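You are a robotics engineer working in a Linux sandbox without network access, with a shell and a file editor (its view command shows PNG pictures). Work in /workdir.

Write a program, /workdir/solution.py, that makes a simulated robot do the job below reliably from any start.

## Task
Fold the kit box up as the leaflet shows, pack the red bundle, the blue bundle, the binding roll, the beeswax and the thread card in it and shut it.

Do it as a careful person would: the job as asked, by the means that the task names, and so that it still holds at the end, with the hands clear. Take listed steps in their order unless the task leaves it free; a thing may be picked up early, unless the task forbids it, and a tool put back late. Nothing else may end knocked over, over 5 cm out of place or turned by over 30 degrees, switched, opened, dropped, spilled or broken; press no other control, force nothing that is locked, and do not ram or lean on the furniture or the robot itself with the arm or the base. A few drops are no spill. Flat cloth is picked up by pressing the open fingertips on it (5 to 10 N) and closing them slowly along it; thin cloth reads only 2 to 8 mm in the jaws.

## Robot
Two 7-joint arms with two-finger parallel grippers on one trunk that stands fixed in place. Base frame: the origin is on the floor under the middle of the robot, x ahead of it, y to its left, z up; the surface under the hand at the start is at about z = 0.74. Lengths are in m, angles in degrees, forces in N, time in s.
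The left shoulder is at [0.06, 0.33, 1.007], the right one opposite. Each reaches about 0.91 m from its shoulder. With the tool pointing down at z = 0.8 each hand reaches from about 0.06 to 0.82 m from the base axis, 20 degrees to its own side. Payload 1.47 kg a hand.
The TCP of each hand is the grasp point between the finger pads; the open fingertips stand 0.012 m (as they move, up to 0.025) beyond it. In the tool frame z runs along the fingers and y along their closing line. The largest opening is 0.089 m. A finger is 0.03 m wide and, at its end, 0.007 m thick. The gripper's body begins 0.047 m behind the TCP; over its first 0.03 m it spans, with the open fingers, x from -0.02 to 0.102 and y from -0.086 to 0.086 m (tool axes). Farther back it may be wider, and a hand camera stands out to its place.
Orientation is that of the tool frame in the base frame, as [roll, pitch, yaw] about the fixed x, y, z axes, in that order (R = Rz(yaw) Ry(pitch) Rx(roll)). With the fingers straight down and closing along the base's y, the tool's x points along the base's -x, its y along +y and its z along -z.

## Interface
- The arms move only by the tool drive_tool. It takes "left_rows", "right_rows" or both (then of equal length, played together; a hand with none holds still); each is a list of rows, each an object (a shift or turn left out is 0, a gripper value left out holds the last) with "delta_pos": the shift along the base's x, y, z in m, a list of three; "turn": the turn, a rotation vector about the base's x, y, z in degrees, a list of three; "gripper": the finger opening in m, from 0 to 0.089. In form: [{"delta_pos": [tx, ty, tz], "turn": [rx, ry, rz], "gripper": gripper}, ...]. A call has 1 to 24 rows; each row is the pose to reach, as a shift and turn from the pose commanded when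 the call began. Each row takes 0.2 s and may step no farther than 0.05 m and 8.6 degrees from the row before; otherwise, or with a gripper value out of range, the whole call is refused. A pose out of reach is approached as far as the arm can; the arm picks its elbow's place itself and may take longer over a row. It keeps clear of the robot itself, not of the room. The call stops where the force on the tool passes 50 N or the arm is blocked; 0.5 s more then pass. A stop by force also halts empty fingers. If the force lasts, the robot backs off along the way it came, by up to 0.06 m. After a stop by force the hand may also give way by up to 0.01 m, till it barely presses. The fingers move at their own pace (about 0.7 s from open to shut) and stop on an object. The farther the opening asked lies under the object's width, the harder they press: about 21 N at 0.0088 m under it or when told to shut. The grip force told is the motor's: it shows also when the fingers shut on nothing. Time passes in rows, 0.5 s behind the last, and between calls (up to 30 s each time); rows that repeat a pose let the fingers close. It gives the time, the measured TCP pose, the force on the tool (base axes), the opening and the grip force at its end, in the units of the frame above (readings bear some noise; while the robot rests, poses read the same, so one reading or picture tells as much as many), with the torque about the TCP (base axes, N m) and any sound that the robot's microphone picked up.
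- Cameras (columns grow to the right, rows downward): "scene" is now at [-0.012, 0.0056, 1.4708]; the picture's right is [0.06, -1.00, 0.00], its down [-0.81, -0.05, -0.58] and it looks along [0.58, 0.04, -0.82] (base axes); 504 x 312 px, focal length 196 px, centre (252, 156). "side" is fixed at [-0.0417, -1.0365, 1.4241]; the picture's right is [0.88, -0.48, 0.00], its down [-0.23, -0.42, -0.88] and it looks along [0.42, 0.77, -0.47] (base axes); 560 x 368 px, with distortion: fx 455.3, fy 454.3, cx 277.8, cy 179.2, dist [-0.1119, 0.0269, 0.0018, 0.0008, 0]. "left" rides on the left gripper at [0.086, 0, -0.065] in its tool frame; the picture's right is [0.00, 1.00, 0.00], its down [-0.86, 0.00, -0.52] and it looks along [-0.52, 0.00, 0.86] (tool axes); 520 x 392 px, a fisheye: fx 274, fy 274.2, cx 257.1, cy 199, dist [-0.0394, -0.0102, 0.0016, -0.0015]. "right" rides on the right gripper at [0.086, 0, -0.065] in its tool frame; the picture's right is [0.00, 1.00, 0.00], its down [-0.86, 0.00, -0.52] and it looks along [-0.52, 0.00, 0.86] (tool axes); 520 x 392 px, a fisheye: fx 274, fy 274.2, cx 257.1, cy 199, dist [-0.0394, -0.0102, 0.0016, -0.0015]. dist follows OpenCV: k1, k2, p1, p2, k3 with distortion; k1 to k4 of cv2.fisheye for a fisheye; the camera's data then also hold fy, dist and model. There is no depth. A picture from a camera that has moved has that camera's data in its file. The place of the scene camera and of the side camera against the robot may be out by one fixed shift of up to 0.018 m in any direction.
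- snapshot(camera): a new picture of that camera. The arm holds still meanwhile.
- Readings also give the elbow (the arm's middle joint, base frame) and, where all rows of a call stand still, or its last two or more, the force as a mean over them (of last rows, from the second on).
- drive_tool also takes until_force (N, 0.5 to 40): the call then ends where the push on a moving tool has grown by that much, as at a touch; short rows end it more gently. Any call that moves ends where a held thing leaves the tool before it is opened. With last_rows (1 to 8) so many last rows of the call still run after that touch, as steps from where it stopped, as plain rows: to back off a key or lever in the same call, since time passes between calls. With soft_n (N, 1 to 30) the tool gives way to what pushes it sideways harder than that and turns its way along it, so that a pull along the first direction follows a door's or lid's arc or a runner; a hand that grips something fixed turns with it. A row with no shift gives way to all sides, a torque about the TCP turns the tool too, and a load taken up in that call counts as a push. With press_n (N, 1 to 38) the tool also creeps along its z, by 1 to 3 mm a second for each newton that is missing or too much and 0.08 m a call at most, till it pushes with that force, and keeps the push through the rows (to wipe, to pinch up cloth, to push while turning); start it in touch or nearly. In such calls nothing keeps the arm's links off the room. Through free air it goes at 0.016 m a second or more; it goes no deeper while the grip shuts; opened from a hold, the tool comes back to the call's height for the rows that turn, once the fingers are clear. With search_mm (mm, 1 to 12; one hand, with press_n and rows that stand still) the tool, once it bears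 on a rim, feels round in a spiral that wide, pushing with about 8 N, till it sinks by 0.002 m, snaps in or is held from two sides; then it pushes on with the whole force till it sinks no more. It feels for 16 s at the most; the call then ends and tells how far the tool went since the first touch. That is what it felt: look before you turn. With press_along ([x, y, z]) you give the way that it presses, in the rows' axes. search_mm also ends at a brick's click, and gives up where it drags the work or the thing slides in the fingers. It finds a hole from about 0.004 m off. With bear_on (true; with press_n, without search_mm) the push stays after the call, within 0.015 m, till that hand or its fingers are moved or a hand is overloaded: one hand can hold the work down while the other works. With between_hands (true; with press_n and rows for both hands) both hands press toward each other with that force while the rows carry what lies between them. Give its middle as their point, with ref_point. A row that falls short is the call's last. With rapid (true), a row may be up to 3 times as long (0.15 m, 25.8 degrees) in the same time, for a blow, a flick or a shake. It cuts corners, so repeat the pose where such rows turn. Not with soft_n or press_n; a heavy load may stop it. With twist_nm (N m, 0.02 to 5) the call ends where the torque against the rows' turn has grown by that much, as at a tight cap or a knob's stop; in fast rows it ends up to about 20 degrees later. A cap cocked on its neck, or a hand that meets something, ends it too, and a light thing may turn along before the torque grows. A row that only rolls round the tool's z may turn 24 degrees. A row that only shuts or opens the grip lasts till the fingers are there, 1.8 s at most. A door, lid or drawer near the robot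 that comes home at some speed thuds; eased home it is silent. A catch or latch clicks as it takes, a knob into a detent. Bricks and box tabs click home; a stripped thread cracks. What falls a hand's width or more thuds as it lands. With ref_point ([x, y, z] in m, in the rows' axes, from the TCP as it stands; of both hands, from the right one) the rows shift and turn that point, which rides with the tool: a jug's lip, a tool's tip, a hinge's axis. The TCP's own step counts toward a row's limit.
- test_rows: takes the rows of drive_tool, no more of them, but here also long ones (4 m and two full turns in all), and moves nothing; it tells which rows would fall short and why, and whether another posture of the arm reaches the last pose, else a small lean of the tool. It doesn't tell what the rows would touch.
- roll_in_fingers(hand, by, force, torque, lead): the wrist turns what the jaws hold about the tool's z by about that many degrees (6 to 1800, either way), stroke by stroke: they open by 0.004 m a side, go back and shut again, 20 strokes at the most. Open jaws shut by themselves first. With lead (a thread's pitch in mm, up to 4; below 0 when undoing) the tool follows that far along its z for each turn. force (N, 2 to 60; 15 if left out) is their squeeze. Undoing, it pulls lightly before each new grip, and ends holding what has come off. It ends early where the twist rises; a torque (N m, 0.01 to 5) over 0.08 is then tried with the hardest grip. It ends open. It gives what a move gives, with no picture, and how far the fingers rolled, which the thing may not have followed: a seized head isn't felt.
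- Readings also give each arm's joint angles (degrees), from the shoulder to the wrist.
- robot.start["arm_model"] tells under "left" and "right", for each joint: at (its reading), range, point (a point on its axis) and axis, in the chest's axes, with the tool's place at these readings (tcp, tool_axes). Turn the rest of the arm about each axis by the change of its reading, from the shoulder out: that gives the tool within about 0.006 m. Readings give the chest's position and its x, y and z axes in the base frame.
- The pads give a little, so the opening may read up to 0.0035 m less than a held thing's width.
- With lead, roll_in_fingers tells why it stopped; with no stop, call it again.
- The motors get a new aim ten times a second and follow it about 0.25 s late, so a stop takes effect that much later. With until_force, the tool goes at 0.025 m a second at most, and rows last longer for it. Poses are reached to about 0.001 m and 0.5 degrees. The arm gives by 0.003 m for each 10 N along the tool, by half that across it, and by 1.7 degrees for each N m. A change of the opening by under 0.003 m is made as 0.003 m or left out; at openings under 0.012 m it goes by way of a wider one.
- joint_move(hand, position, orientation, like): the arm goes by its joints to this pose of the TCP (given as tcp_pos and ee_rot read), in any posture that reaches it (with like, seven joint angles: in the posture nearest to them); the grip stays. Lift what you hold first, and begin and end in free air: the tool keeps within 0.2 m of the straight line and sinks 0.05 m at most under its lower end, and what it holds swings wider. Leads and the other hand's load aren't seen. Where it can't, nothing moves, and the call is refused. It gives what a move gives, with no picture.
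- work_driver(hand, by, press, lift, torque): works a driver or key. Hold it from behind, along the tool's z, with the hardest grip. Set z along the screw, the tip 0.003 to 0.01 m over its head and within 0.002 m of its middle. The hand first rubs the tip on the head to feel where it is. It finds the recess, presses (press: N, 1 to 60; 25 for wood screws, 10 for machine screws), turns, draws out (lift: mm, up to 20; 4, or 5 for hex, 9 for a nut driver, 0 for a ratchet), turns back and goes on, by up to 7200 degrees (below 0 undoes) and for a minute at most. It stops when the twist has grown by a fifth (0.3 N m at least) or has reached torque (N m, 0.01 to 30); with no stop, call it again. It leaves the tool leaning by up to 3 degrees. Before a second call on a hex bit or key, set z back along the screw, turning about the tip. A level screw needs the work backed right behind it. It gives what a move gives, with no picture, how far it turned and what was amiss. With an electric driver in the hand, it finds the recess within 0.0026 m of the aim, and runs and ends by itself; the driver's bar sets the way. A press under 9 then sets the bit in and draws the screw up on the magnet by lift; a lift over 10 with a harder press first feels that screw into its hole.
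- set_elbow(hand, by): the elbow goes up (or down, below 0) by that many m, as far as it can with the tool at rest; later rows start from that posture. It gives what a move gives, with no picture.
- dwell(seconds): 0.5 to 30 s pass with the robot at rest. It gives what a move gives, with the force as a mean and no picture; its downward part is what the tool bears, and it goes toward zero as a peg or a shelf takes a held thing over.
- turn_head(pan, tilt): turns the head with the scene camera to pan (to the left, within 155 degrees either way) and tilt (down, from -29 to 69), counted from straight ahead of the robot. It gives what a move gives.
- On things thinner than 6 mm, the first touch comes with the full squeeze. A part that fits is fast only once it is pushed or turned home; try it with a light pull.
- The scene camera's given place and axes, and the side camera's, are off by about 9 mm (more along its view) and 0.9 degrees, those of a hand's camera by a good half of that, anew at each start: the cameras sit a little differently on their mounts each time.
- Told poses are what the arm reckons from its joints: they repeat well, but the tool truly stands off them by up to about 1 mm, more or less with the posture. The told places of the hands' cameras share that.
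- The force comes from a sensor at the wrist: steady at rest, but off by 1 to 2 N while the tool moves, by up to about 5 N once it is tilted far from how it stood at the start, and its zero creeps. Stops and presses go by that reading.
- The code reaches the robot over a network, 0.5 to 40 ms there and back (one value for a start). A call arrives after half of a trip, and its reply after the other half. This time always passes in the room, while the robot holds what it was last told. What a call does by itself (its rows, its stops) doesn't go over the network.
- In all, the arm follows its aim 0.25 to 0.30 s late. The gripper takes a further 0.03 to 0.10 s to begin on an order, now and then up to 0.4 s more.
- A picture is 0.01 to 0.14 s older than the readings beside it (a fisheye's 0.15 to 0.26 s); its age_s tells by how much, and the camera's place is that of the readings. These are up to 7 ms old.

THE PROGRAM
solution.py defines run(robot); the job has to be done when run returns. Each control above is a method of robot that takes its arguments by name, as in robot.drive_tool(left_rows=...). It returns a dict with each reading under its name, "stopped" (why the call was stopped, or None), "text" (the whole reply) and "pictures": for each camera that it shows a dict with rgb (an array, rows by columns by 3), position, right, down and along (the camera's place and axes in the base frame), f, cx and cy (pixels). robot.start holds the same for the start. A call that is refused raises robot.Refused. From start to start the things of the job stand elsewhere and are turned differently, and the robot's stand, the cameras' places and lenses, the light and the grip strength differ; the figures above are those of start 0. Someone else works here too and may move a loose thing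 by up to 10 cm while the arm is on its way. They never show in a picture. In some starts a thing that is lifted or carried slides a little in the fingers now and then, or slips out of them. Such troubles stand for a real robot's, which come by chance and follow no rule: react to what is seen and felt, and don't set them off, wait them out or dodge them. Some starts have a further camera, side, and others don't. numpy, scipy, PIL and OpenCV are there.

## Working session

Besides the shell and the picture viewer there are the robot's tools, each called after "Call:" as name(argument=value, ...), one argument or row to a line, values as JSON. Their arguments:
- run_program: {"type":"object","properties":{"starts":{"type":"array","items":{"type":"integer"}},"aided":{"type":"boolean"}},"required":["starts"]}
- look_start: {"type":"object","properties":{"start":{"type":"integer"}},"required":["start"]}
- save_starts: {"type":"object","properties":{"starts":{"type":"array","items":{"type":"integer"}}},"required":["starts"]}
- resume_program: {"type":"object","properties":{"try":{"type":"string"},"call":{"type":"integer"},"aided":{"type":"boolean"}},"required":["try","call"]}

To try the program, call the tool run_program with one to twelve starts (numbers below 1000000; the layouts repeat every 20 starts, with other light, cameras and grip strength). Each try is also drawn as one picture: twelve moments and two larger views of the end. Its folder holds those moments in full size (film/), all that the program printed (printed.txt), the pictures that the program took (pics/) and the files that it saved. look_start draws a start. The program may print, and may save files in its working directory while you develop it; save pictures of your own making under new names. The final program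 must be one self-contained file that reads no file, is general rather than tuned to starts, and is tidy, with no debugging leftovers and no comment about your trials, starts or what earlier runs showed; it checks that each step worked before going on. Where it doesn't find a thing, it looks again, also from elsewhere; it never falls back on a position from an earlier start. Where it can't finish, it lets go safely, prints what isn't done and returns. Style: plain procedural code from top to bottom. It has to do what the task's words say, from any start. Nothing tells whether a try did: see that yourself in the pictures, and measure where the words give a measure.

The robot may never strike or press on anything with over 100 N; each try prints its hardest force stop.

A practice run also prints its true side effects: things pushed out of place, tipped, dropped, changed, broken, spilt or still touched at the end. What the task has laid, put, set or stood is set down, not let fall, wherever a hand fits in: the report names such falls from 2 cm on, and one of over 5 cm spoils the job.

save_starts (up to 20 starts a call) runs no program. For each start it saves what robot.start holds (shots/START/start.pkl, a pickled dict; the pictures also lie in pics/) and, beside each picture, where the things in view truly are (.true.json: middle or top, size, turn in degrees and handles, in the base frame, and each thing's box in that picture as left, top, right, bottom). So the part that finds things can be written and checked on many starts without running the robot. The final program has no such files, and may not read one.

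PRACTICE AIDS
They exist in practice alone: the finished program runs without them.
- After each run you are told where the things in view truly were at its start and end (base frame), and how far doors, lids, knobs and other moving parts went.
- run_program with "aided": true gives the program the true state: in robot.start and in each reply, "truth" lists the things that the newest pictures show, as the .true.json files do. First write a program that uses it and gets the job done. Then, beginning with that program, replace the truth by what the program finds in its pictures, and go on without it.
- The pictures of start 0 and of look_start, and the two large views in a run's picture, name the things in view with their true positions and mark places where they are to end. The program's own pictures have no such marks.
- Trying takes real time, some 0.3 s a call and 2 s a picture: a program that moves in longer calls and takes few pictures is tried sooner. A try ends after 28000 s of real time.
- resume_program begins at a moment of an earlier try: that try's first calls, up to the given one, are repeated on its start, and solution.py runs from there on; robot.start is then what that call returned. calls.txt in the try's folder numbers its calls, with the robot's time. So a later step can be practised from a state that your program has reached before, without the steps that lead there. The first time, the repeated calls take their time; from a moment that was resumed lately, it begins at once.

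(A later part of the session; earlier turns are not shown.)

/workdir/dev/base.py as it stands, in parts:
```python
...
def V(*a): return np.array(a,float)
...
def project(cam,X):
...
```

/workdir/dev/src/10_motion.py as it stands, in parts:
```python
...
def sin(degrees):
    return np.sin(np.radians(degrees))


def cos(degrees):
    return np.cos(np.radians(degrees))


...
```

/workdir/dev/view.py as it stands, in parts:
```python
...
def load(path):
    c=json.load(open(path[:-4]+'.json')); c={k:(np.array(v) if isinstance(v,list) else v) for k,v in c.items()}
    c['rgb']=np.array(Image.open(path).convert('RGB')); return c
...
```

View /workdir/pics/v.png

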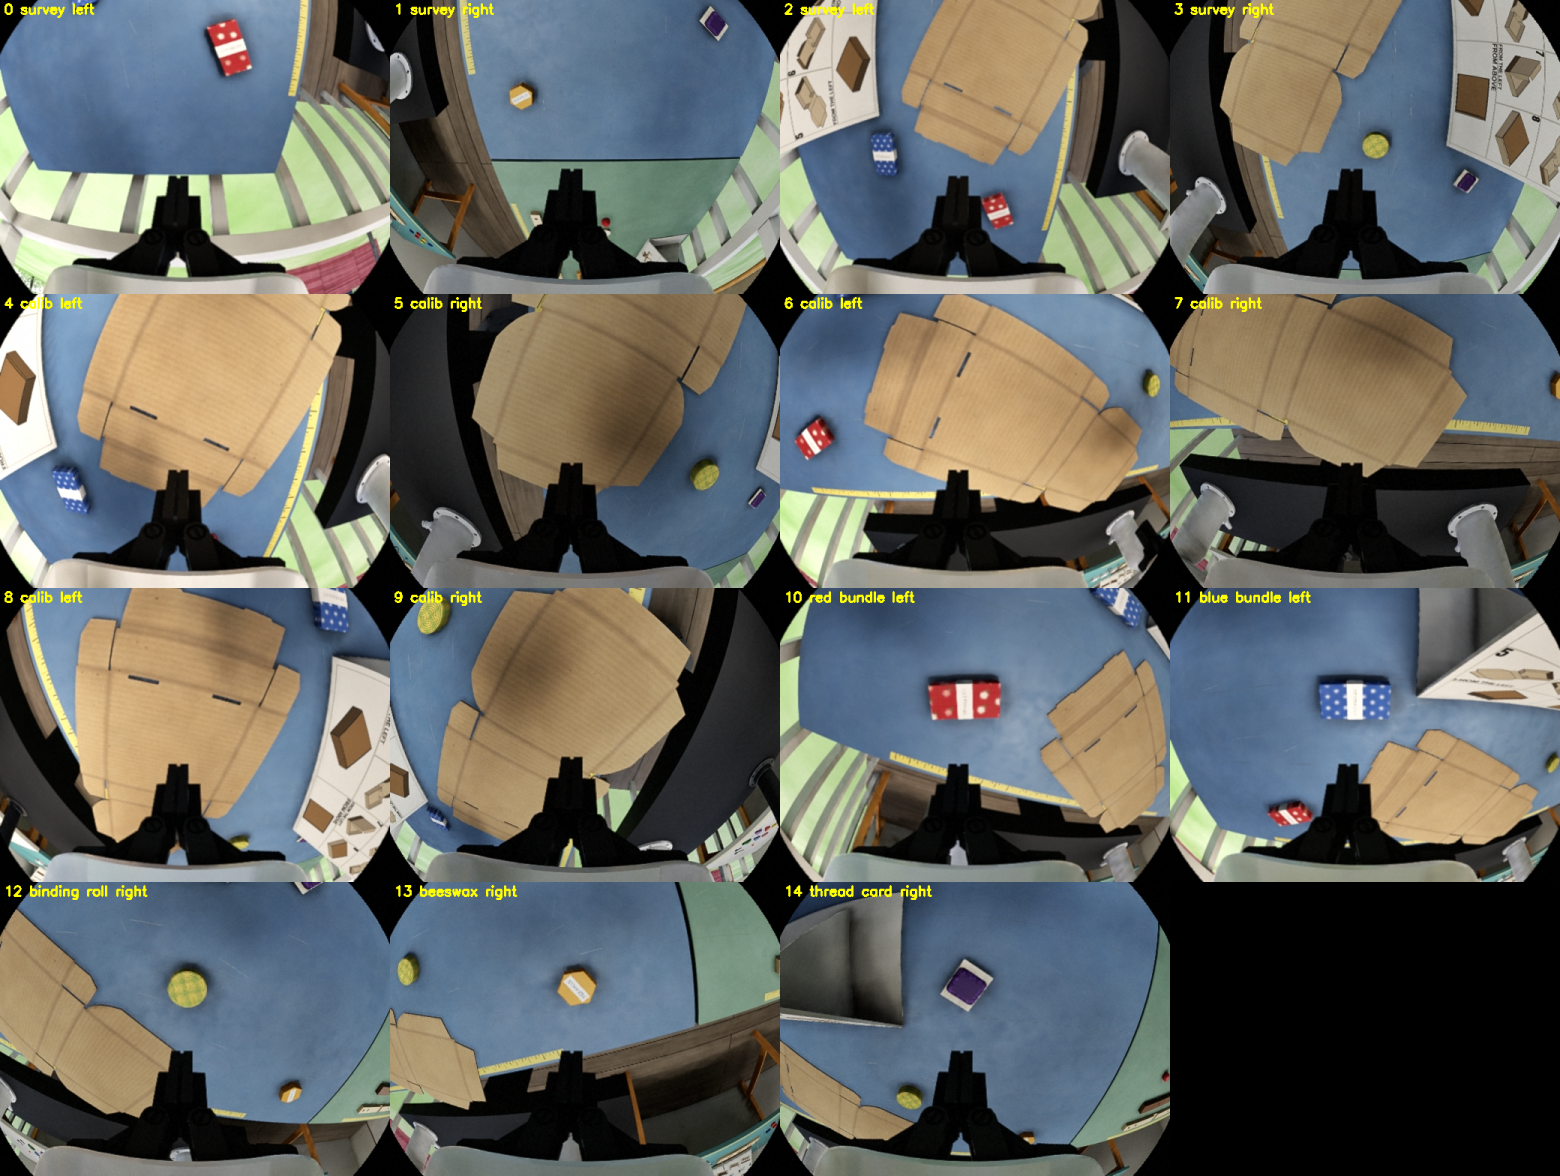

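```bash
cd /workdir; for r in 027 030; do echo == $r; sed -n '/^def run/,$p' runs/${r}_start9/solution.py; cut -c1-200 runs/${r}_start9/printed.txt | head -40; done; echo; sed -n '/^def run/,$p' runs/019_start9/solution.py; sed -n '/^def run/,$p' runs/032_start9/solution.py
```

```text
== 027
def run(robot):
    dev_start(robot); HIDE.append('back ear')
    F, K = box.front_hand, box.lid_hand
    roll_front2()
  up t=261.1 left tip [40.4 92.5 67.7] F [1.3 1.  1.9] 0.0432 
     [0.451, 0.096, 0.741] 179.0 0 {'inner wall': 56.8, 'wall top': 9.7, 'L front ear': 88.3, 'front wall': 81.2, 'R side': 82.2, 'L side': 81.2}
  squeezed t=270.0 left tip [41.  88.6 26.2] F [-4.4 -5.4 12.6] 0.0188 
     [0.452, 0.096, 0.741] 179.0 0 {'L front ear': 89.6, 'wall top': 35.6, 'inner wall': 121.5, 'front wall': 89.9, 'L side': 86.3, 'R front ear': 89.6}
  slack t=271.3 left tip [40.3 83.5 22.8] F [-0.7  0.7  3.3] 0.0308 
     [0.452, 0.096, 0.741] 179.0 0 {'L front ear': 89.5, 'inner wall': 115.4, 'wall top': 27.4, 'front wall': 88.6, 'L side': 86.5, 'R front ear': 89.5}
  above t=274.0 right tip [-59.7  92.8  62.7] F [ 0.6  0.  -0.1] 0.0 
  press t=277.1 right tip [-60.6  90.8  56.8] F [-0.4 -0.5  8. ] 0.0 
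   t=277.1 left tip [40.7 83.2 22.3] F [-0.6  0.   1.6] 0.0312 
     [0.449, 0.097, 0.742] 177.0 0 {'L front ear': 89.5, 'inner wall': 116.2, 'wall top': 26.9, 'front wall': 89.0, 'R front ear': 89.5, 'L side': 86.2, 'R side': 86.7}
  press t=279.3 right tip [-60.4  90.8  55.9] F [-1.3 -1.1 19.9] 0.0 
   t=279.3 left tip [40.8 83.2 22.3] F [-0.1  0.4  1.4] 0.0312 
     [0.449, 0.097, 0.742] 177.0 0 {'L front ear': 89.5, 'inner wall': 115.3, 'wall top': 28.0, 'front wall': 88.9, 'R front ear': 89.5, 'L side': 86.2, 'R side': 86.7}
  press t=281.5 right tip [-60.6  90.4  55.7] F [-0.3 -0.2 27.9] 0.0 
   t=281.5 left tip [40.7 83.2 22.3] F [0.2 0.7 1.3] 0.0312 
     [0.449, 0.097, 0.742] 177.0 0 {'L front ear': 89.5, 'inner wall': 111.2, 'wall top': 32.6, 'front wall': 88.9, 'R front ear': 89.5, 'L side': 85.8, 'R side': 86.7}
  shut t=282.9 left tip [40.7 86.1 22.4] F [-0.6  2.5  3.5] 0.0244 
   t=282.9 right tip [-60.7  89.2  55.2] F [-0.6 -1.9 28.8] 0.0 
     [0.448, 0.097, 0.742] 177.0 0 {'L front ear': 89.7, 'wall top': 38.7, 'inner wall': 113.5, 'front wall': 89.4, 'R front ear': 89.6, 'R side': 86.7, 'L side': 86.4}
  shut t=283.9 left tip [40.8 89.1 22.4] F [0.5 2.8 3.3] 0.018 
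   t=283.9 right tip [-60.6  88.6  54.9] F [-1.4 -3.6 29.2] 0.0 
     [0.448, 0.097, 0.742] 177.0 0 {'L front ear': 89.6, 'wall top': 42.8, 'inner wall': 119.2, 'front wall': 89.8, 'R front ear': 89.6, 'R side': 87.0, 'L side': 87.0}
  shut t=285.3 left tip [40.8 92.4 22.5] F [0.2 4.6 3.5] 0.0116 
   t=285.3 right tip [-60.7  87.3  54.1] F [-2.2 -5.5 29.8] 0.0 
     [0.448, 0.097, 0.742] 177.0 0 {'L front ear': 89.9, 'wall top': 54.5, 'inner wall': 120.9, 'front wall': 90.5, 'R front ear': 89.9, 'R side': 87.7, 'L side': 87.7}
  shut t=286.4 left tip [41.  93.2 22.5] F [-0.5  2.9  5.7] 0.0096 
   t=286.4 right tip [-60.8  87.2  53.7] F [-2.4 -5.2 29.4] 0.0 
     [0.449, 0.097, 0.742] 177.0 0 {'L front ear': 90.0, 'wall top': 59.1, 'inner wall': 120.3, 'front wall': 90.5, 'R front ear': 90.0, 'R side': 87.9, 'L side': 87.9}
  shut t=287.7 left tip [41.  93.3 22.4] F [-0.2  2.8  5.1] 0.0096 
     [0.449, 0.098, 0.742] 177.0 1 {'L front ear': 90.0, 'wall top': 60.0, 'inner wall': 119.4, 'front wall': 90.5, 'R front ear': 90.0, 'R side': 88.0, 'L side': 87.9}
8
right_torque: [0.09, -0.09, -0.08]
right_gripper_width: 0.0
right_grip_force: 19.2
right_joint angles: [57.7, 30.7, 7.4, 106.1, -49.3, 39.8, 12.7]
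right_elbow: [0.1579, -0.1619, 1.2321]
left joints allow a turn about the tool's z of: [200.0, -180.0]
chest position: [-0.0004, -0.0003, 1.0071]
chest axes: [[1.0, 0.0, 0.0005], [0.0, 1.0, 0.0003], [-0.0005, -0.0003, 1.0]]
head pan, tilt: [6.0, 54.2]
== 030
def run(robot):
    dev_start(robot); HIDE.append('ear'); HIDE.append('side')
    hand, holder = box.front_hand, box.lid_hand
    rig.goal[hand][6] = 0.0
    for k in range(4):
        shift(hand, -0.003 * UP); dev_log('drag', hand); dev_log('', holder); dev_angles(hand)
    shift(hand, 0.009 * UP); dev_log('back', hand); dev_log('', holder); dev_angles(hand)
    last = rig.goal[hand].copy()
    for w in (0.0125, 0, 0.013, 0, 0.014, 0):
        last = last.copy(); last[6] = w
        move(hand, [last] * 5); dev_log('grip %g' % w, hand); print(rig.reading[hand + '_grip_force']); dev_angles(hand)
    last = rig.goal[hand].copy(); last[6] = 0.03
    move(hand, [last] * 4); dev_log('open', hand); dev_angles(hand)
    let_go(holder); dev_angles(hand, holder)
  drag t=288.5 left tip [40.3 92.7 22.7] F [-2.1  3.3  8.7] 0.0096 
   t=288.5 right tip [-61.2  83.5  53.7] F [-2.1 -5.7 30. ] 0.0 
     [0.449, 0.098, 0.742] 177.0 1 {'wall top': 60.3, 'inner wall': 119.1, 'front wall': 90.5}
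  drag t=289.2 left tip [40.4 92.6 22.6] F [-5.   4.  14.7] 0.0096 
   t=289.2 right tip [-61.1  83.4  53.6] F [-1.9 -5.3 30.2] 0.0 
     [0.449, 0.098, 0.742] 177.0 0 {'wall top': 60.9, 'inner wall': 118.6, 'front wall': 90.5}
  drag t=290.0 left tip [40.3 92.5 21.4] F [-7.9  5.3 19.6] 0.0096 
   t=290.0 right tip [-60.8  83.   52.6] F [-1.3 -4.7 27.6] 0.0 
     [0.449, 0.098, 0.742] 177.0 0 {'wall top': 72.2, 'inner wall': 108.0, 'front wall': 90.0}
  drag t=290.7 left tip [40.8 92.5 20.2] F [-9.6  5.7 23.5] 0.01 heard: click, click
   t=290.7 right tip [-60.9  82.7  51.5] F [-0.  -4.2 28.8] 0.0 heard: click, click
     [0.449, 0.098, 0.742] 177.0 0 {'wall top': 81.0, 'inner wall': 99.5, 'front wall': 90.0}
  back t=291.4 left tip [40.8 92.5 20.2] F [-0.5  3.1  4. ] 0.01 
   t=291.4 right tip [-60.9  82.8  51.3] F [-1.  -5.2 29.5] 0.0 
     [0.449, 0.098, 0.742] 177.0 0 {'wall top': 81.4, 'inner wall': 99.1, 'front wall': 90.0}
  grip 0.0125 t=293.8 left tip [40.  92.3 19. ] F [-0.5  0.   0.2] 0.0124 
0.1
     [0.449, 0.098, 0.742] 177.0 0 {'wall top': 86.6, 'inner wall': 93.1, 'front wall': 89.9}
  grip 0 t=295.6 left tip [40.1 92.8 19.5] F [-0.   2.6  1.6] 0.01 
28.3
     [0.449, 0.098, 0.742] 177.0 0 {'wall top': 87.2, 'inner wall': 93.4, 'front wall': 89.9}
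  grip 0.013 t=297.1 left tip [39.5 92.1 18.6] F [-0.5  0.4  0.2] 0.0128 
0.0
     [0.449, 0.098, 0.742] 177.0 0 {'wall top': 87.3, 'inner wall': 91.8, 'front wall': 89.4}
  grip 0 t=298.9 left tip [39.6 93.3 18.9] F [-0.8  2.7  1.7] 0.01 
27.9
     [0.449, 0.098, 0.742] 177.0 0 {'wall top': 88.3, 'inner wall': 92.2, 'front wall': 89.6}
  grip 0.014 t=300.6 left tip [39.8 92.4 18.5] F [-0.4  0.2  0.3] 0.0136 
0.1
     [0.449, 0.098, 0.742] 177.0 0 {'wall top': 88.4, 'inner wall': 91.2, 'front wall': 89.4}
  grip 0 t=302.4 left tip [39.6 93.5 19. ] F [-0.8  3.1  2. ] 0.01 
27.9
     [0.449, 0.098, 0.742] 177.0 0 {'wall top': 89.0, 'inner wall': 91.6, 'front wall': 89.6}
  open t=304.3 left tip [39.7 92.1 18. ] F [-0.4  0.1  0.4] 0.0296 
     [0.449, 0.098, 0.742] 177.0 0 {'wall top': 89.0, 'inner wall': 91.1, 'front wall': 89.5}
     [0.446, 0.091, 0.742] 178.0 0 {'wall top': 88.7, 'front wall': 89.4, 'inner wall': 90.5}

def run(robot):
    dev_start(robot)
    F, K = box.front_hand, box.lid_hand
    fold_side(K, F, -1)
    travel(K, at(vec(-0.1, -0.2, 0.12), 90))
    let_go(F); travel(F, at(vec(0, 0.2, 0.12), -90))
    hold(K, vec(0, -0.05), 90, (0, -20), 15); dev_locate()
    for s in (1, -1): fold_ear(F, s, 1, -90)
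    dev_angles(F)
    travel(F, at(vec(0, 0.2, 0.12), -90))
    let_go(K); travel(K, at(vec(0, -0.2, 0.12), 90))
    hold(F, vec(0, 0.05), -90, (0, 20), 15); dev_locate()
    for s in (1, -1): fold_ear(K, s, -1, 90)
    travel(K, at(vec(0, -0.25, 0.2), 90)); let_go(F); travel(F, at(vec(0, 0.25, 0.2), -90)); 
    dev_angles(F, K, 'scene', 'side')
def run(robot):
    dev_start(robot); HIDE.extend(['ear', 'side', 'front', 'inner', 'top'])
    F, K = box.front_hand, box.lid_hand
    travel(F, at(vec(0, 0.0, 0.12), -90)); travel(K, at(vec(-0.16, -0.36, 0.12), 90))
    fold_wing(-1, 162)
    travel(F, at(vec(0, 0.0, 0.12), -90)); travel(K, at(vec(-0.05, -0.40, 0.12), 0))
    fold_flap(120)
    let_go(K); dev_angles(K, F)
```

```bash
cd /workdir; cat > dev/col.py <<'E'
import sys; sys.path.insert(0,'/workdir/dev')
from base import *; from view import *
def samp(v,P):
    uv=project(v,np.array(P)); ok=(uv[:,0]>5)&(uv[:,0]<515)&(uv[:,1]>5)&(uv[:,1]<230)&(np.hypot(uv[:,0]-257,uv[:,1]-199)<245)
    return v['rgb'][uv[ok,1].astype(int),uv[ok,0].astype(int)].astype(float)
def lc(c): return np.log((c[:,[0,2]]+4)/(c[:,[1]]+4))
rows=[]
for s in range(20):
  for h in ('left','right'):
    f=f'shots/{s}/pics/000_{h}.png'
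    v=load(f); T={t['name']:t for t in json.load(open(f[:-4]+'.true.json'))} if isinstance(json.load(open(f[:-4]+'.true.json')),list) else None
    im=v['rgb'][:230].reshape(-1,3).astype(float); L=lc(im); m=(L[:,1]>0.12)&(L[:,0]<-0.15)&(im[:,2]>60)
    out=f"{s:2} {h[0]} mat {np.round(np.median(L[m],0),2)} sd{np.round(np.std(L[m],0),2)} G{np.median(im[m,1]):.0f}"
    if 'kit box' in T:
        c=V(*T['kit box']['centre']); P=c+np.c_[np.random.uniform(-.07,.07,(300,2)),np.zeros(300)]; C=samp(v,P)
        if len(C)>30: out+=f" card {np.round(np.median(lc(C),0),2)} rel {np.round(np.median(lc(C),0)-np.median(L[m],0),2)} G{np.median(C[:,1]):.0f} Rmax {np.percentile(C[:,0],95):.0f}"
    print(out)
E
python3 dev/col.py; sed -n 60,88p dev/base.py
```

```text
    return r
def move(h,p=None,R=None,g=None,**kw): return drive(**{h:[(p,R,g)]},**kw)
def jmove(h,p,R,like=None):
    kw={} if like is None else {'like':list(like)}
    r=note(S.robot.joint_move(hand=h,position=[float(x) for x in p],orientation=[float(x) for x in Rot.from_matrix(R).as_euler('xyz',degrees=True)],**kw)); sync(h); return r
def snap(c): return note(S.robot.snapshot(camera=c))['pictures'][c]
def show(tag='',hands=('left','right')):
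    r=S.last
    print(tag,'t',r['time'],*[f"| {h[0]} {r[h+'_tcp_pos']} F{r[h+'_force']} w{r[h+'_gripper_width']}" for h in hands],[l for l in r['text'].split('\n') if 'sound' in l or 'click' in l or 'thud' in l] or '')
def angles(c='scene'):
    snap(c); t=S.n
    b=S.truth['kit box']
    print('   box',b['centre'],b['yaw'],b.get('tilt'),{n[8:]:v['now'] for n,v in S.truth.items() if 'now' in v and v['time']==t})
def boxframe():
    b=S.truth['kit box']; S.c=V(b['centre'][0],b['centre'][1],0.74); S.B=Rz(b['yaw'])
def P(x,y,z): return S.c+S.B@V(x,y,z)
def project(cam,X):
    X=np.asarray(X,float)-cam['position']
    x=X@np.array(cam['right']);y=X@np.array(cam['down']);z=X@np.array(cam['along'])
    f=cam['f'];fy=cam.get('fy',f)
    if cam.get('model')=='fisheye':
        r=np.hypot(x,y)+1e-12;t=np.arctan2(r,z);k=cam['dist'];t2=t*t
        s=t*(1+t2*(k[0]+t2*(k[1]+t2*(k[2]+t2*k[3]))))/r
        return np.stack([cam['cx']+f*x*s,cam['cy']+fy*y*s],-1)
    a=x/z;b=y/z
    if cam.get('model')=='radial':
        k=cam['dist'];r2=a*a+b*b;s=1+r2*(k[0]+r2*(k[1]+r2*k[4]))
        a,b=a*s+2*k[2]*a*b+k[3]*(r2+2*a*a),b*s+k[2]*(r2+2*b*b)+2*k[3]*a*b
    return np.stack([cam['cx']+f*a,cam['cy']+fy*b],-1)Traceback (most recent call last):
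  File "/workdir/dev/col.py", line 14, in <module>
    if 'kit box' in T:
       ^^^^^^^^^^^^^^
TypeError: argument of type 'NoneType' is not iterable
```

```bash
cd /workdir; head -c 400 shots/0/pics/000_left.true.json; sed -i "s/T={t\['name'\]:t for t in json.load(open(f\[:-4\]+'.true.json'))}.*/J=json.load(open(f[:-4]+'.true.json')); T={t['name']:t for t in J['things']}/" dev/col.py; echo; python3 dev/col.py
```

```text
{"time_s": 0.0, "things": [{"name": "kit box", "centre": [0.439, 0.138, 0.741], "size": [0.183, 0.193, 0.003], "yaw": 154.0, "tilt": 0, "foot_top_z": [0.74, 0.743], "box": [89, 0, 261, 184]}, {"name": "red bundle", "centre": [0.43, 0.472, 0.749], "size": [0.09, 0.048, 0.018], "yaw": 112.0, "tilt": 0, "foot_top_z": [0.74, 0.758], "box": [373, 70, 440, 134]}, {"name": "kit box inside", "top": [0.439
 0 l mat [-0.28  0.29] sd[0.03 0.03] G117 card [ 0.18 -0.3 ] rel [ 0.46 -0.59] G164 Rmax 205
 0 r mat [-0.25  0.25] sd[0.03 0.03] G117 card [ 0.18 -0.3 ] rel [ 0.43 -0.55] G144 Rmax 181
 1 l mat [-0.31  0.38] sd[0.04 0.04] G94 card [ 0.2  -0.24] rel [ 0.51 -0.61] G110 Rmax 143
 1 r mat [-0.29  0.33] sd[0.03 0.03] G89 card [ 0.18 -0.26] rel [ 0.47 -0.58] G120 Rmax 153
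 2 l mat [-0.3   0.23] sd[0.05 0.05] G93 card [ 0.17 -0.37] rel [ 0.47 -0.59] G127 Rmax 165
 2 r mat [-0.26  0.15] sd[0.03 0.03] G128 card [ 0.17 -0.39] rel [ 0.43 -0.54] G141 Rmax 180
 3 l mat [-0.24  0.2 ] sd[0.03 0.04] G115 card [ 0.18 -0.35] rel [ 0.42 -0.55] G153 Rmax 193
 3 r mat [-0.23  0.16] sd[0.02 0.02] G119 card [ 0.18 -0.39] rel [ 0.41 -0.55] G137 Rmax 171
 4 l mat [-0.22  0.19] sd[0.03 0.04] G111 card [ 0.19 -0.34] rel [ 0.41 -0.53] G152 Rmax 195
 4 r mat [-0.21  0.18] sd[0.02 0.02] G117 card [ 0.19 -0.35] rel [ 0.4  -0.53] G156 Rmax 198
 5 l mat [-0.31  0.25] sd[0.04 0.05] G133 card [ 0.1  -0.26] rel [ 0.41 -0.51] G179 Rmax 207
 5 r mat [-0.26  0.25] sd[0.03 0.03] G121 card [ 0.14 -0.25] rel [ 0.4 -0.5] G151 Rmax 179
 6 l mat [-0.33  0.29] sd[0.04 0.04] G127 card [ 0.13 -0.29] rel [ 0.46 -0.58] G154 Rmax 183
 6 r mat [-0.28  0.24] sd[0.03 0.03] G128 card [ 0.14 -0.28] rel [ 0.42 -0.52] G163 Rmax 194
 7 l mat [-0.27  0.25] sd[0.04 0.05] G125 card [ 0.15 -0.29] rel [ 0.42 -0.54] G167 Rmax 207
 7 r mat [-0.27  0.22] sd[0.03 0.03] G124 card [ 0.13 -0.29] rel [ 0.4  -0.51] G154 Rmax 185
 8 l mat [-0.31  0.23] sd[0.04 0.03] G114 card [ 0.13 -0.32] rel [ 0.45 -0.55] G164 Rmax 197
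 8 r mat [-0.29  0.18] sd[0.03 0.03] G133 card [ 0.14 -0.34] rel [ 0.43 -0.52] G151 Rmax 179
 9 l mat [-0.21  0.21] sd[0.03 0.04] G119 card [ 0.2  -0.33] rel [ 0.42 -0.54] G166 Rmax 212
 9 r mat [-0.26  0.23] sd[0.02 0.02] G128 card [ 0.14 -0.29] rel [ 0.4  -0.52] G171 Rmax 204
10 l mat [-0.23  0.23] sd[0.03 0.05] G94 card [ 0.17 -0.3 ] rel [ 0.4  -0.53] G171 Rmax 209
10 r mat [-0.25  0.22] sd[0.02 0.02] G127 card [ 0.14 -0.31] rel [ 0.39 -0.53] G149 Rmax 178
11 l mat [-0.2  0.2] sd[0.03 0.04] G108 card [ 0.23 -0.36] rel [ 0.43 -0.56] G141 Rmax 186
11 r mat [-0.23  0.21] sd[0.03 0.03] G113 card [ 0.18 -0.32] rel [ 0.41 -0.53] G134 Rmax 165
12 l mat [-0.22  0.17] sd[0.02 0.02] G98 card [ 0.19 -0.38] rel [ 0.41 -0.55] G149 Rmax 186
12 r mat [-0.19  0.13] sd[0.02 0.02] G101 card [ 0.23 -0.43] rel [ 0.42 -0.56] G143 Rmax 186
13 l mat [-0.25  0.23] sd[0.04 0.06] G106 card [ 0.18 -0.34] rel [ 0.43 -0.57] G142 Rmax 180
13 r mat [-0.25  0.21] sd[0.02 0.04] G134 card [ 0.16 -0.32] rel [ 0.41 -0.53] G164 Rmax 200
14 l mat [-0.27  0.22] sd[0.04 0.04] G117 card [ 0.16 -0.34] rel [ 0.43 -0.55] G170 Rmax 209
14 r mat [-0.27  0.2 ] sd[0.04 0.03] G142 card [ 0.14 -0.32] rel [ 0.4  -0.52] G154 Rmax 186
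15 l mat [-0.31  0.31] sd[0.03 0.04] G122 card [ 0.14 -0.25] rel [ 0.45 -0.57] G159 Rmax 189
15 r mat [-0.27  0.25] sd[0.03 0.03] G112 card [ 0.13 -0.25] rel [ 0.4  -0.51] G149 Rmax 176
16 l mat [-0.25  0.25] sd[0.02 0.02] G108 card [ 0.15 -0.27] rel [ 0.4  -0.52] G142 Rmax 171
16 r mat [-0.21  0.24] sd[0.02 0.02] G125 card [ 0.18 -0.28] rel [ 0.39 -0.52] G164 Rmax 205
17 l mat [-0.24  0.27] sd[0.02 0.02] G94 card [ 0.21 -0.31] rel [ 0.45 -0.58] G125 Rmax 161
17 r mat [-0.2   0.24] sd[0.02 0.02] G112 card [ 0.25 -0.34] rel [ 0.45 -0.58] G133 Rmax 182
18 l mat [-0.29  0.23] sd[0.04 0.05] G103 card [ 0.17 -0.35] rel [ 0.46 -0.58] G148 Rmax 183
18 r mat [-0.22  0.2 ] sd[0.02 0.02] G108
19 l mat [-0.26  0.24] sd[0.04 0.06] G128 card [ 0.17 -0.31] rel [ 0.43 -0.55] G166 Rmax 203
19 r mat [-0.29  0.22] sd[0.03 0.04] G143 card [ 0.13 -0.31] rel [ 0.42 -0.53] G166 Rmax 198
```

```bash
cd /workdir; cat > dev/col2.py <<'E'
import sys; sys.path.insert(0,'/workdir/dev')
from base import *; from view import *
rows=[]
for s in (20,21,22):
    D=pickle.load(open(f'runs/038_start{s}/data.pkl','rb')); row=[]
    for d in D['data'][10:]:
        v=d['view']; t=D['truth'][d['tag']]; t=[x for x in d['truth'] if x['name']==d['tag']][0]
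        im=v['rgb'].astype(np.float32); L=np.log((im[...,[0,2]]+4)/(im[...,[1]]+4)); m=(L[...,1]>0.1)&(L[...,0]<-0.12)&(im[...,2]>60)
        L-=np.median(L[m],0)-[-0.26,0.23]; G=np.median(im[...,1][m])
        u=project(v,V(*t['centre'])).astype(int); c=v['rgb'][max(0,u[1]-55):u[1]+55,u[0]-65:u[0]+65]
        row.append(cv2.resize(c,(312,264),interpolation=cv2.INTER_CUBIC))
        Lc=L[max(0,u[1]-20):u[1]+20,u[0]-22:u[0]+22].reshape(-1,2); Gc=im[max(0,u[1]-20):u[1]+20,u[0]-22:u[0]+22,1].reshape(-1)/G
        _,lab,cen=cv2.kmeans(np.c_[Lc,np.log(Gc+.02)*0.5].astype(np.float32),3,None,(3,20,0.01),3,cv2.KMEANS_PP_CENTERS)
        print(s,d['tag'][:8],*[f"({c[0]:.2f},{c[1]:.2f},g{np.exp(2*c[2]):.2f}) {np.mean(lab==k):.0%}" for k,c in enumerate(cen)])
    rows.append(np.hstack(row))
cv2.imwrite('pics/v.png',np.vstack(rows)[...,::-1])
E
python3 dev/col2.py
```

```text
20 red bund (0.33,-0.01,g0.79) 16% (1.14,0.04,g0.41) 34% (0.04,-0.03,g1.96) 50%
20 blue bun (-0.03,-0.01,g1.99) 59% (-0.35,0.45,g0.95) 38% (-0.66,0.76,g0.24) 4%
20 binding  (-0.01,-0.63,g1.53) 83% (-0.21,0.16,g0.73) 12% (-0.05,-0.29,g1.10) 5%
20 beeswax (-0.01,-0.02,g1.73) 32% (0.17,-0.57,g1.34) 51% (-0.16,0.15,g0.84) 16%
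20 thread c (0.36,0.72,g0.38) 62% (-0.08,0.11,g1.10) 31% (0.61,1.12,g0.17) 7%
21 red bund (0.05,-0.06,g2.25) 60% (1.26,0.01,g0.45) 27% (0.60,-0.06,g0.93) 13%
21 blue bun (-0.41,0.54,g0.81) 33% (0.01,-0.04,g2.37) 53% (-0.14,0.25,g1.30) 14%
21 binding  (-0.01,-0.67,g1.50) 89% (-0.20,0.14,g0.75) 7% (-0.02,-0.31,g0.95) 4%
21 beeswax (0.24,-0.64,g1.34) 55% (-0.13,0.15,g0.73) 13% (0.02,-0.08,g1.86) 32%
21 thread c (0.32,0.68,g0.45) 62% (-0.06,0.15,g0.86) 24% (0.49,0.93,g0.25) 14%
22 red bund (0.01,-0.01,g2.27) 52% (1.24,-0.00,g0.48) 31% (0.55,-0.08,g1.06) 17%
22 blue bun (-0.01,-0.01,g2.02) 57% (-0.43,0.56,g0.68) 30% (-0.15,0.23,g1.08) 13%
22 binding  (-0.02,-0.60,g1.47) 93% (-0.20,0.13,g0.95) 3% (-0.06,-0.28,g1.26) 4%
22 beeswax (0.07,-0.11,g1.58) 28% (0.28,-0.90,g1.22) 49% (-0.17,0.19,g0.67) 23%
22 thread c (0.31,0.67,g0.44) 70% (-0.01,0.08,g1.37) 19% (0.45,0.87,g0.30) 10%
```

View /workdir/pics/v.png

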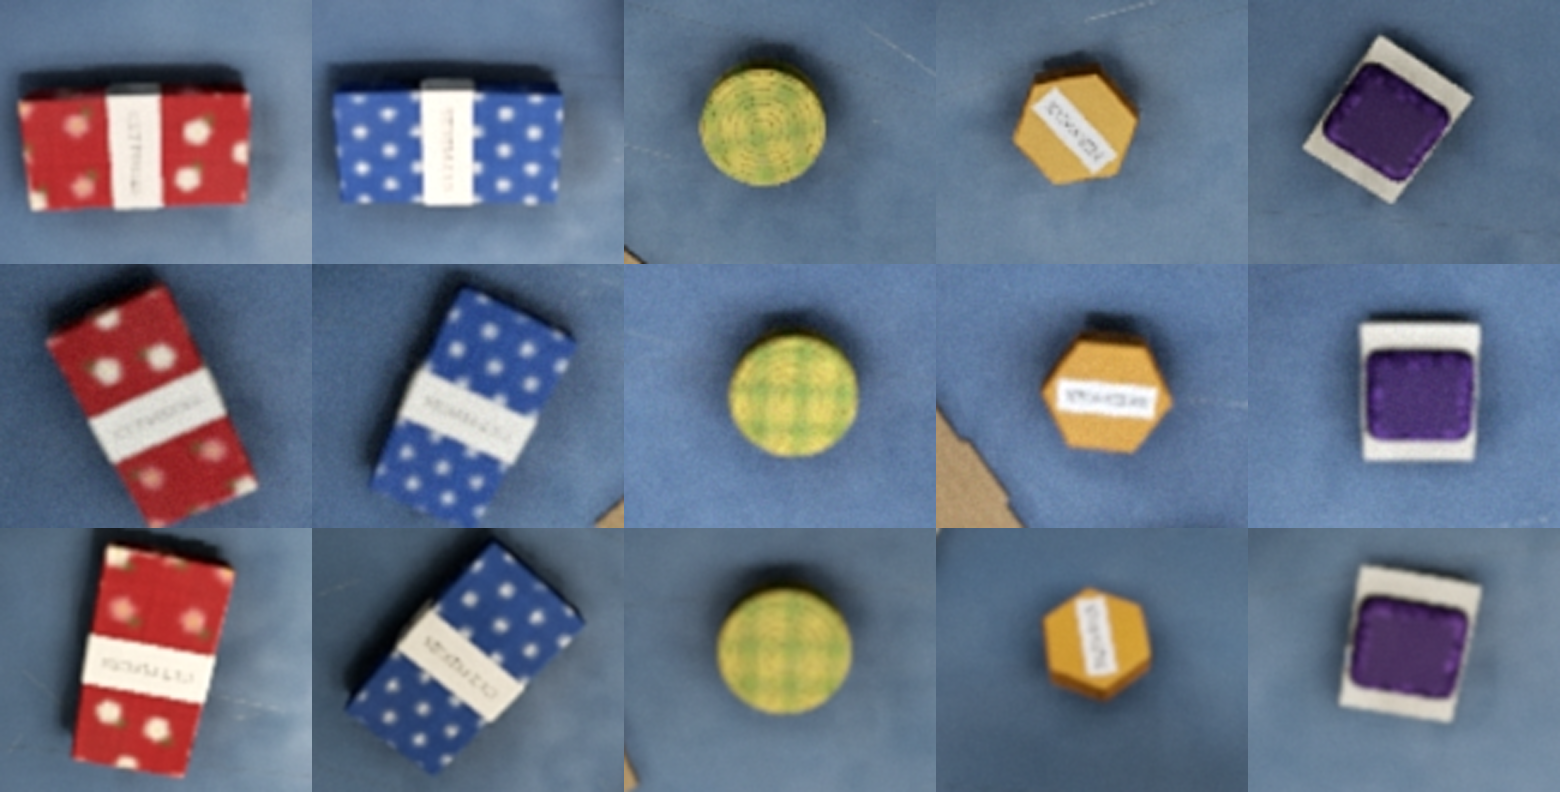

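```bash
cd /workdir; ls runs/019_start9/pics/*t.png | tail -4;  ls runs/030_start9/pics/*t.png | tail -2; ls runs/032_start9/pics/*t.png | tail -3;  ls runs/036_start9/pics/*t.png | tail -2; python3 dev/view.py $(ls runs/019_start9/pics/*t.png | tail -3) $(ls runs/030_start9/pics/*t.png | tail -1) $(ls runs/032_start9/pics/*t.png | tail -2) -c 3 -s 1
```

```text
runs/019_start9/pics/166_right.png
runs/019_start9/pics/174_right.png
runs/019_start9/pics/182_left.png
runs/019_start9/pics/183_right.png
runs/030_start9/pics/269_left.png
runs/030_start9/pics/270_right.png
runs/032_start9/pics/371_right.png
runs/032_start9/pics/373_right.png
runs/032_start9/pics/374_left.png
runs/036_start9/pics/477_left.png
runs/036_start9/pics/478_right.png
```

View /workdir/pics/v.png

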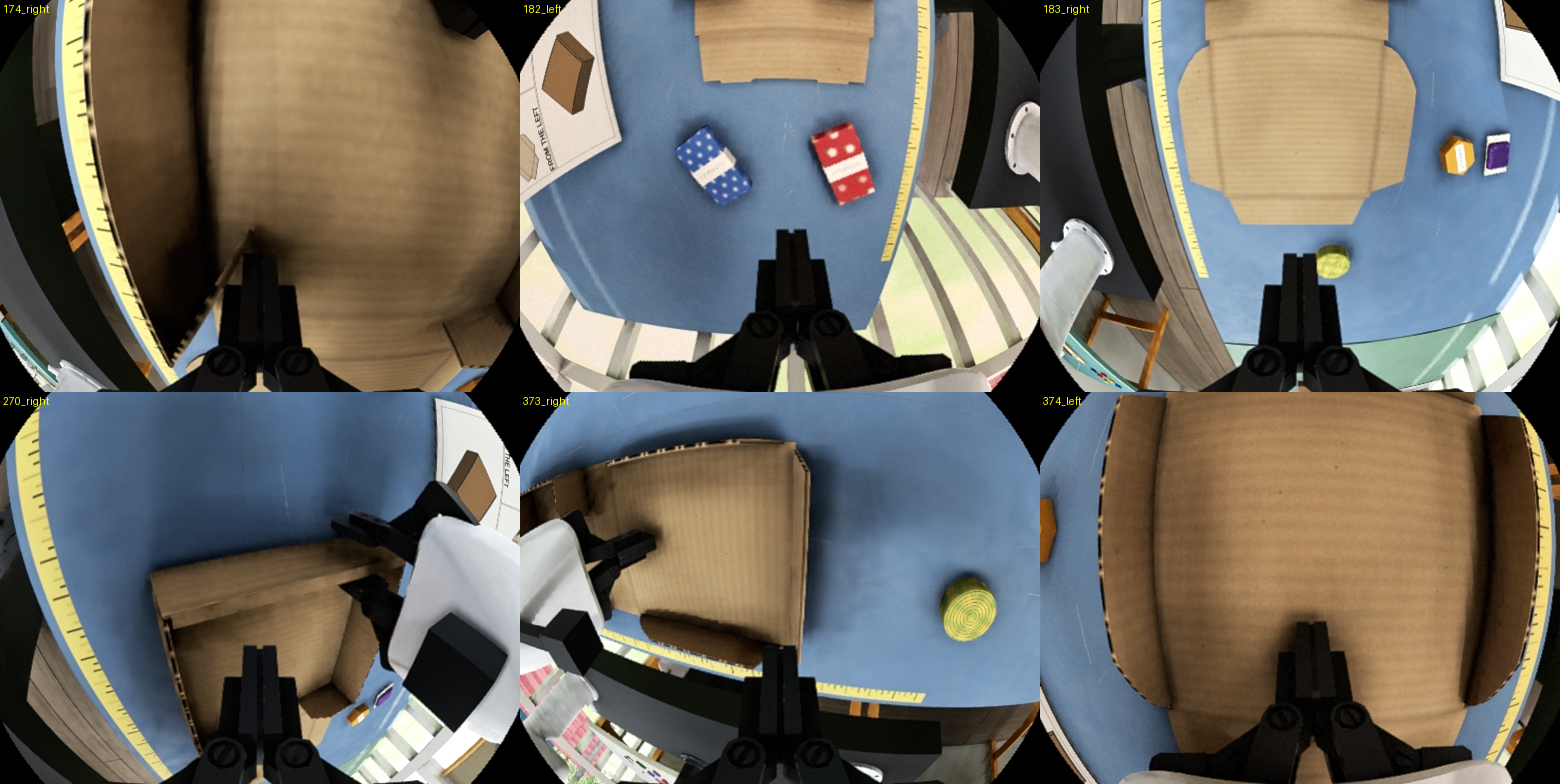

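```bash
cd /workdir; cat > dev/lay.py <<'E'
import numpy as np, itertools
from scipy.optimize import minimize
rng=np.random.default_rng(0)
def rect(a,b): return np.array([(a,b),(-a,b),(-a,-b),(a,-b)])/2.
def ngon(n,w): t=(np.arange(n)+.5)*2*np.pi/n; return np.c_[np.cos(t),np.sin(t)]*w/2/np.cos(np.pi/n)
# x = closing axis (mm)
SH=[rect(48,90),rect(48,90),ngon(12,48),ngon(6,43),rect(44,56)]; W=[48,48,48,43,44]
def pl(P,q): c,s=np.cos(q[2]),np.sin(q[2]); return P@np.array([[c,s],[-s,c]])+q[:2]
def sep(A,B):
    best=-1e9
    for P,Q in ((A,B),(B,A)):
        e=np.roll(P,-1,0)-P; n=np.c_[e[:,1],-e[:,0]]; n/=np.linalg.norm(n,axis=1)[:,None]
        best=max(best,((Q@n.T).min(0)-(P*n).sum(1)).max())
    return best
def gaps(x):
    q=x.reshape(5,3); P=[pl(S,k) for S,k in zip(SH,q)]; g=[]
    for i in range(5):
        g+=[84-np.abs(P[i][:,0]).max(), 82-P[i][:,1].max(), P[i][:,1].min()+91]
        for s in (1,-1):
            F=pl(rect(11,30)+[s*(W[i]/2+2+5.5),0],q[i]); F2=pl(rect(15,30)+[s*(W[i]/2+2+7.5),0],q[i])
            g+=[89-np.abs(F2[:,0]).max(), 87-F2[:,1].max(), F2[:,1].min()+91]
            g+=[sep(F,P[j]) for j in range(i)]
        g+=[sep(P[i],P[j]) for j in range(i)]
    return np.array(g)
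res=[]
import time; t=time.time()
while time.time()-t<420:
    x0=np.c_[rng.uniform(-50,50,(5,2)),rng.choice([0,np.pi/2,np.pi/4,-np.pi/4],5,p=[.4,.4,.1,.1])]; x0[:2,2]=rng.choice([0,np.pi/2],2)
    sc=np.r_[np.tile([1,1,.03],5),1]
    r=minimize(lambda z:-z[-1],np.r_[x0.ravel(),-30]/sc,constraints=dict(type='ineq',fun=lambda z:gaps((z*sc)[:-1])-z[-1]),method='SLSQP',options=dict(maxiter=60))
    x=(r.x*sc)[:-1]; res.append((gaps(x).min(),x))
res.sort(key=lambda a:-a[0]); print(len(res))
for g,x in res[:8]: q=x.reshape(5,3).copy(); q[:,2]=(np.degrees(q[:,2])+90)%180-90; print(round(g,1),np.round(q).astype(int).tolist())
E
python3 dev/lay.py
```

```text
433
5.0 [[42, -41, 0], [-33, -8, -88], [-40, -62, 0], [36, 43, 90], [-39, 48, 1]]
5.0 [[-43, -41, 0], [32, 0, 89], [41, 53, 2], [-39, 43, 90], [30, -58, -1]]
4.8 [[43, 32, 0], [-34, 0, 90], [-24, 53, 0], [-21, -61, 12], [42, -52, -22]]
4.5 [[41, 15, 10], [-31, -10, -81], [-18, -61, 9], [46, -61, -1], [-43, 46, 9]]
4.1 [[27, -43, -83], [4, 33, 0], [-55, -34, 75], [56, 40, 74], [-52, 36, -90]]
4.0 [[-28, 42, 88], [4, -39, 0], [56, -46, 90], [55, 23, -89], [-52, -21, 90]]
3.3 [[5, -43, 0], [36, 43, -90], [57, -23, -89], [-37, 35, 87], [-51, -27, -88]]
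3.3 [[-45, -43, 0], [29, -46, 88], [-4, 54, -8], [-53, 43, -59], [46, 16, -38]]
```

```bash
cd /workdir
python3 -c "
import pickle,numpy as np
s=pickle.load(open('shots/0/start.pkl','rb')); m=s['arm_model']['left']
print(m.keys() if isinstance(m,dict) else type(m))
for k,v in m.items():
    if isinstance(v,list) and isinstance(v[0],dict):
        for j in v: print(j)
    else: print(k,v)
print([k for k in s])
"
```

```text
dict_keys(['at', 'range', 'point', 'axis', 'slides', 'tcp', 'tool_axes'])
at [85.06, -31.94, -60.99, 119.32, -28.23, 78.87, -145.89]
range [[-175.0, 175.0], [-116.0, 118.0], [-175.0, 175.0], [-3.0, 181.0], [-175.0, 175.0], [-95.0, 178.0], [-175.0, 175.0]]
point [[0.06, 0.33, 0.0], [0.06, 0.33, 0.0], [0.0467, 0.4844, 0.2486], [0.0943, 0.4669, 0.2621], [0.404, 0.3014, 0.2635], [0.404, 0.3014, 0.2635], [0.4671, 0.2589, 0.1666]]
axis [[0.0, 0.0, -1.0], [0.9963, 0.0861, 0.0], [0.0456, -0.5271, -0.8486], [0.4193, 0.7811, -0.4627], [-0.8129, 0.55, 0.1918], [0.5607, 0.828, 0.0017], [-0.002, -0.0007, 1.0]]
slides [False, False, False, False, False, False, False]
tcp [0.4674, 0.259, 0.0168]
tool_axes [[-1.0, -0.0001, -0.002], [-0.0001, 1.0, 0.0007], [0.002, 0.0007, -1.0]]
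['stopped', 'text', 'time', 'left_tcp_pos', 'left_ee_rot', 'left_force', 'left_torque', 'left_gripper_width', 'left_grip_force', 'left_joint angles', 'left_elbow', 'right_tcp_pos', 'right_ee_rot', 'right_force', 'right_torque', 'right_gripper_width', 'right_grip_force', 'right_joint angles', 'right_elbow', 'chest position', 'chest axes', 'head pan, tilt', 'pictures', 'arm_model']
```

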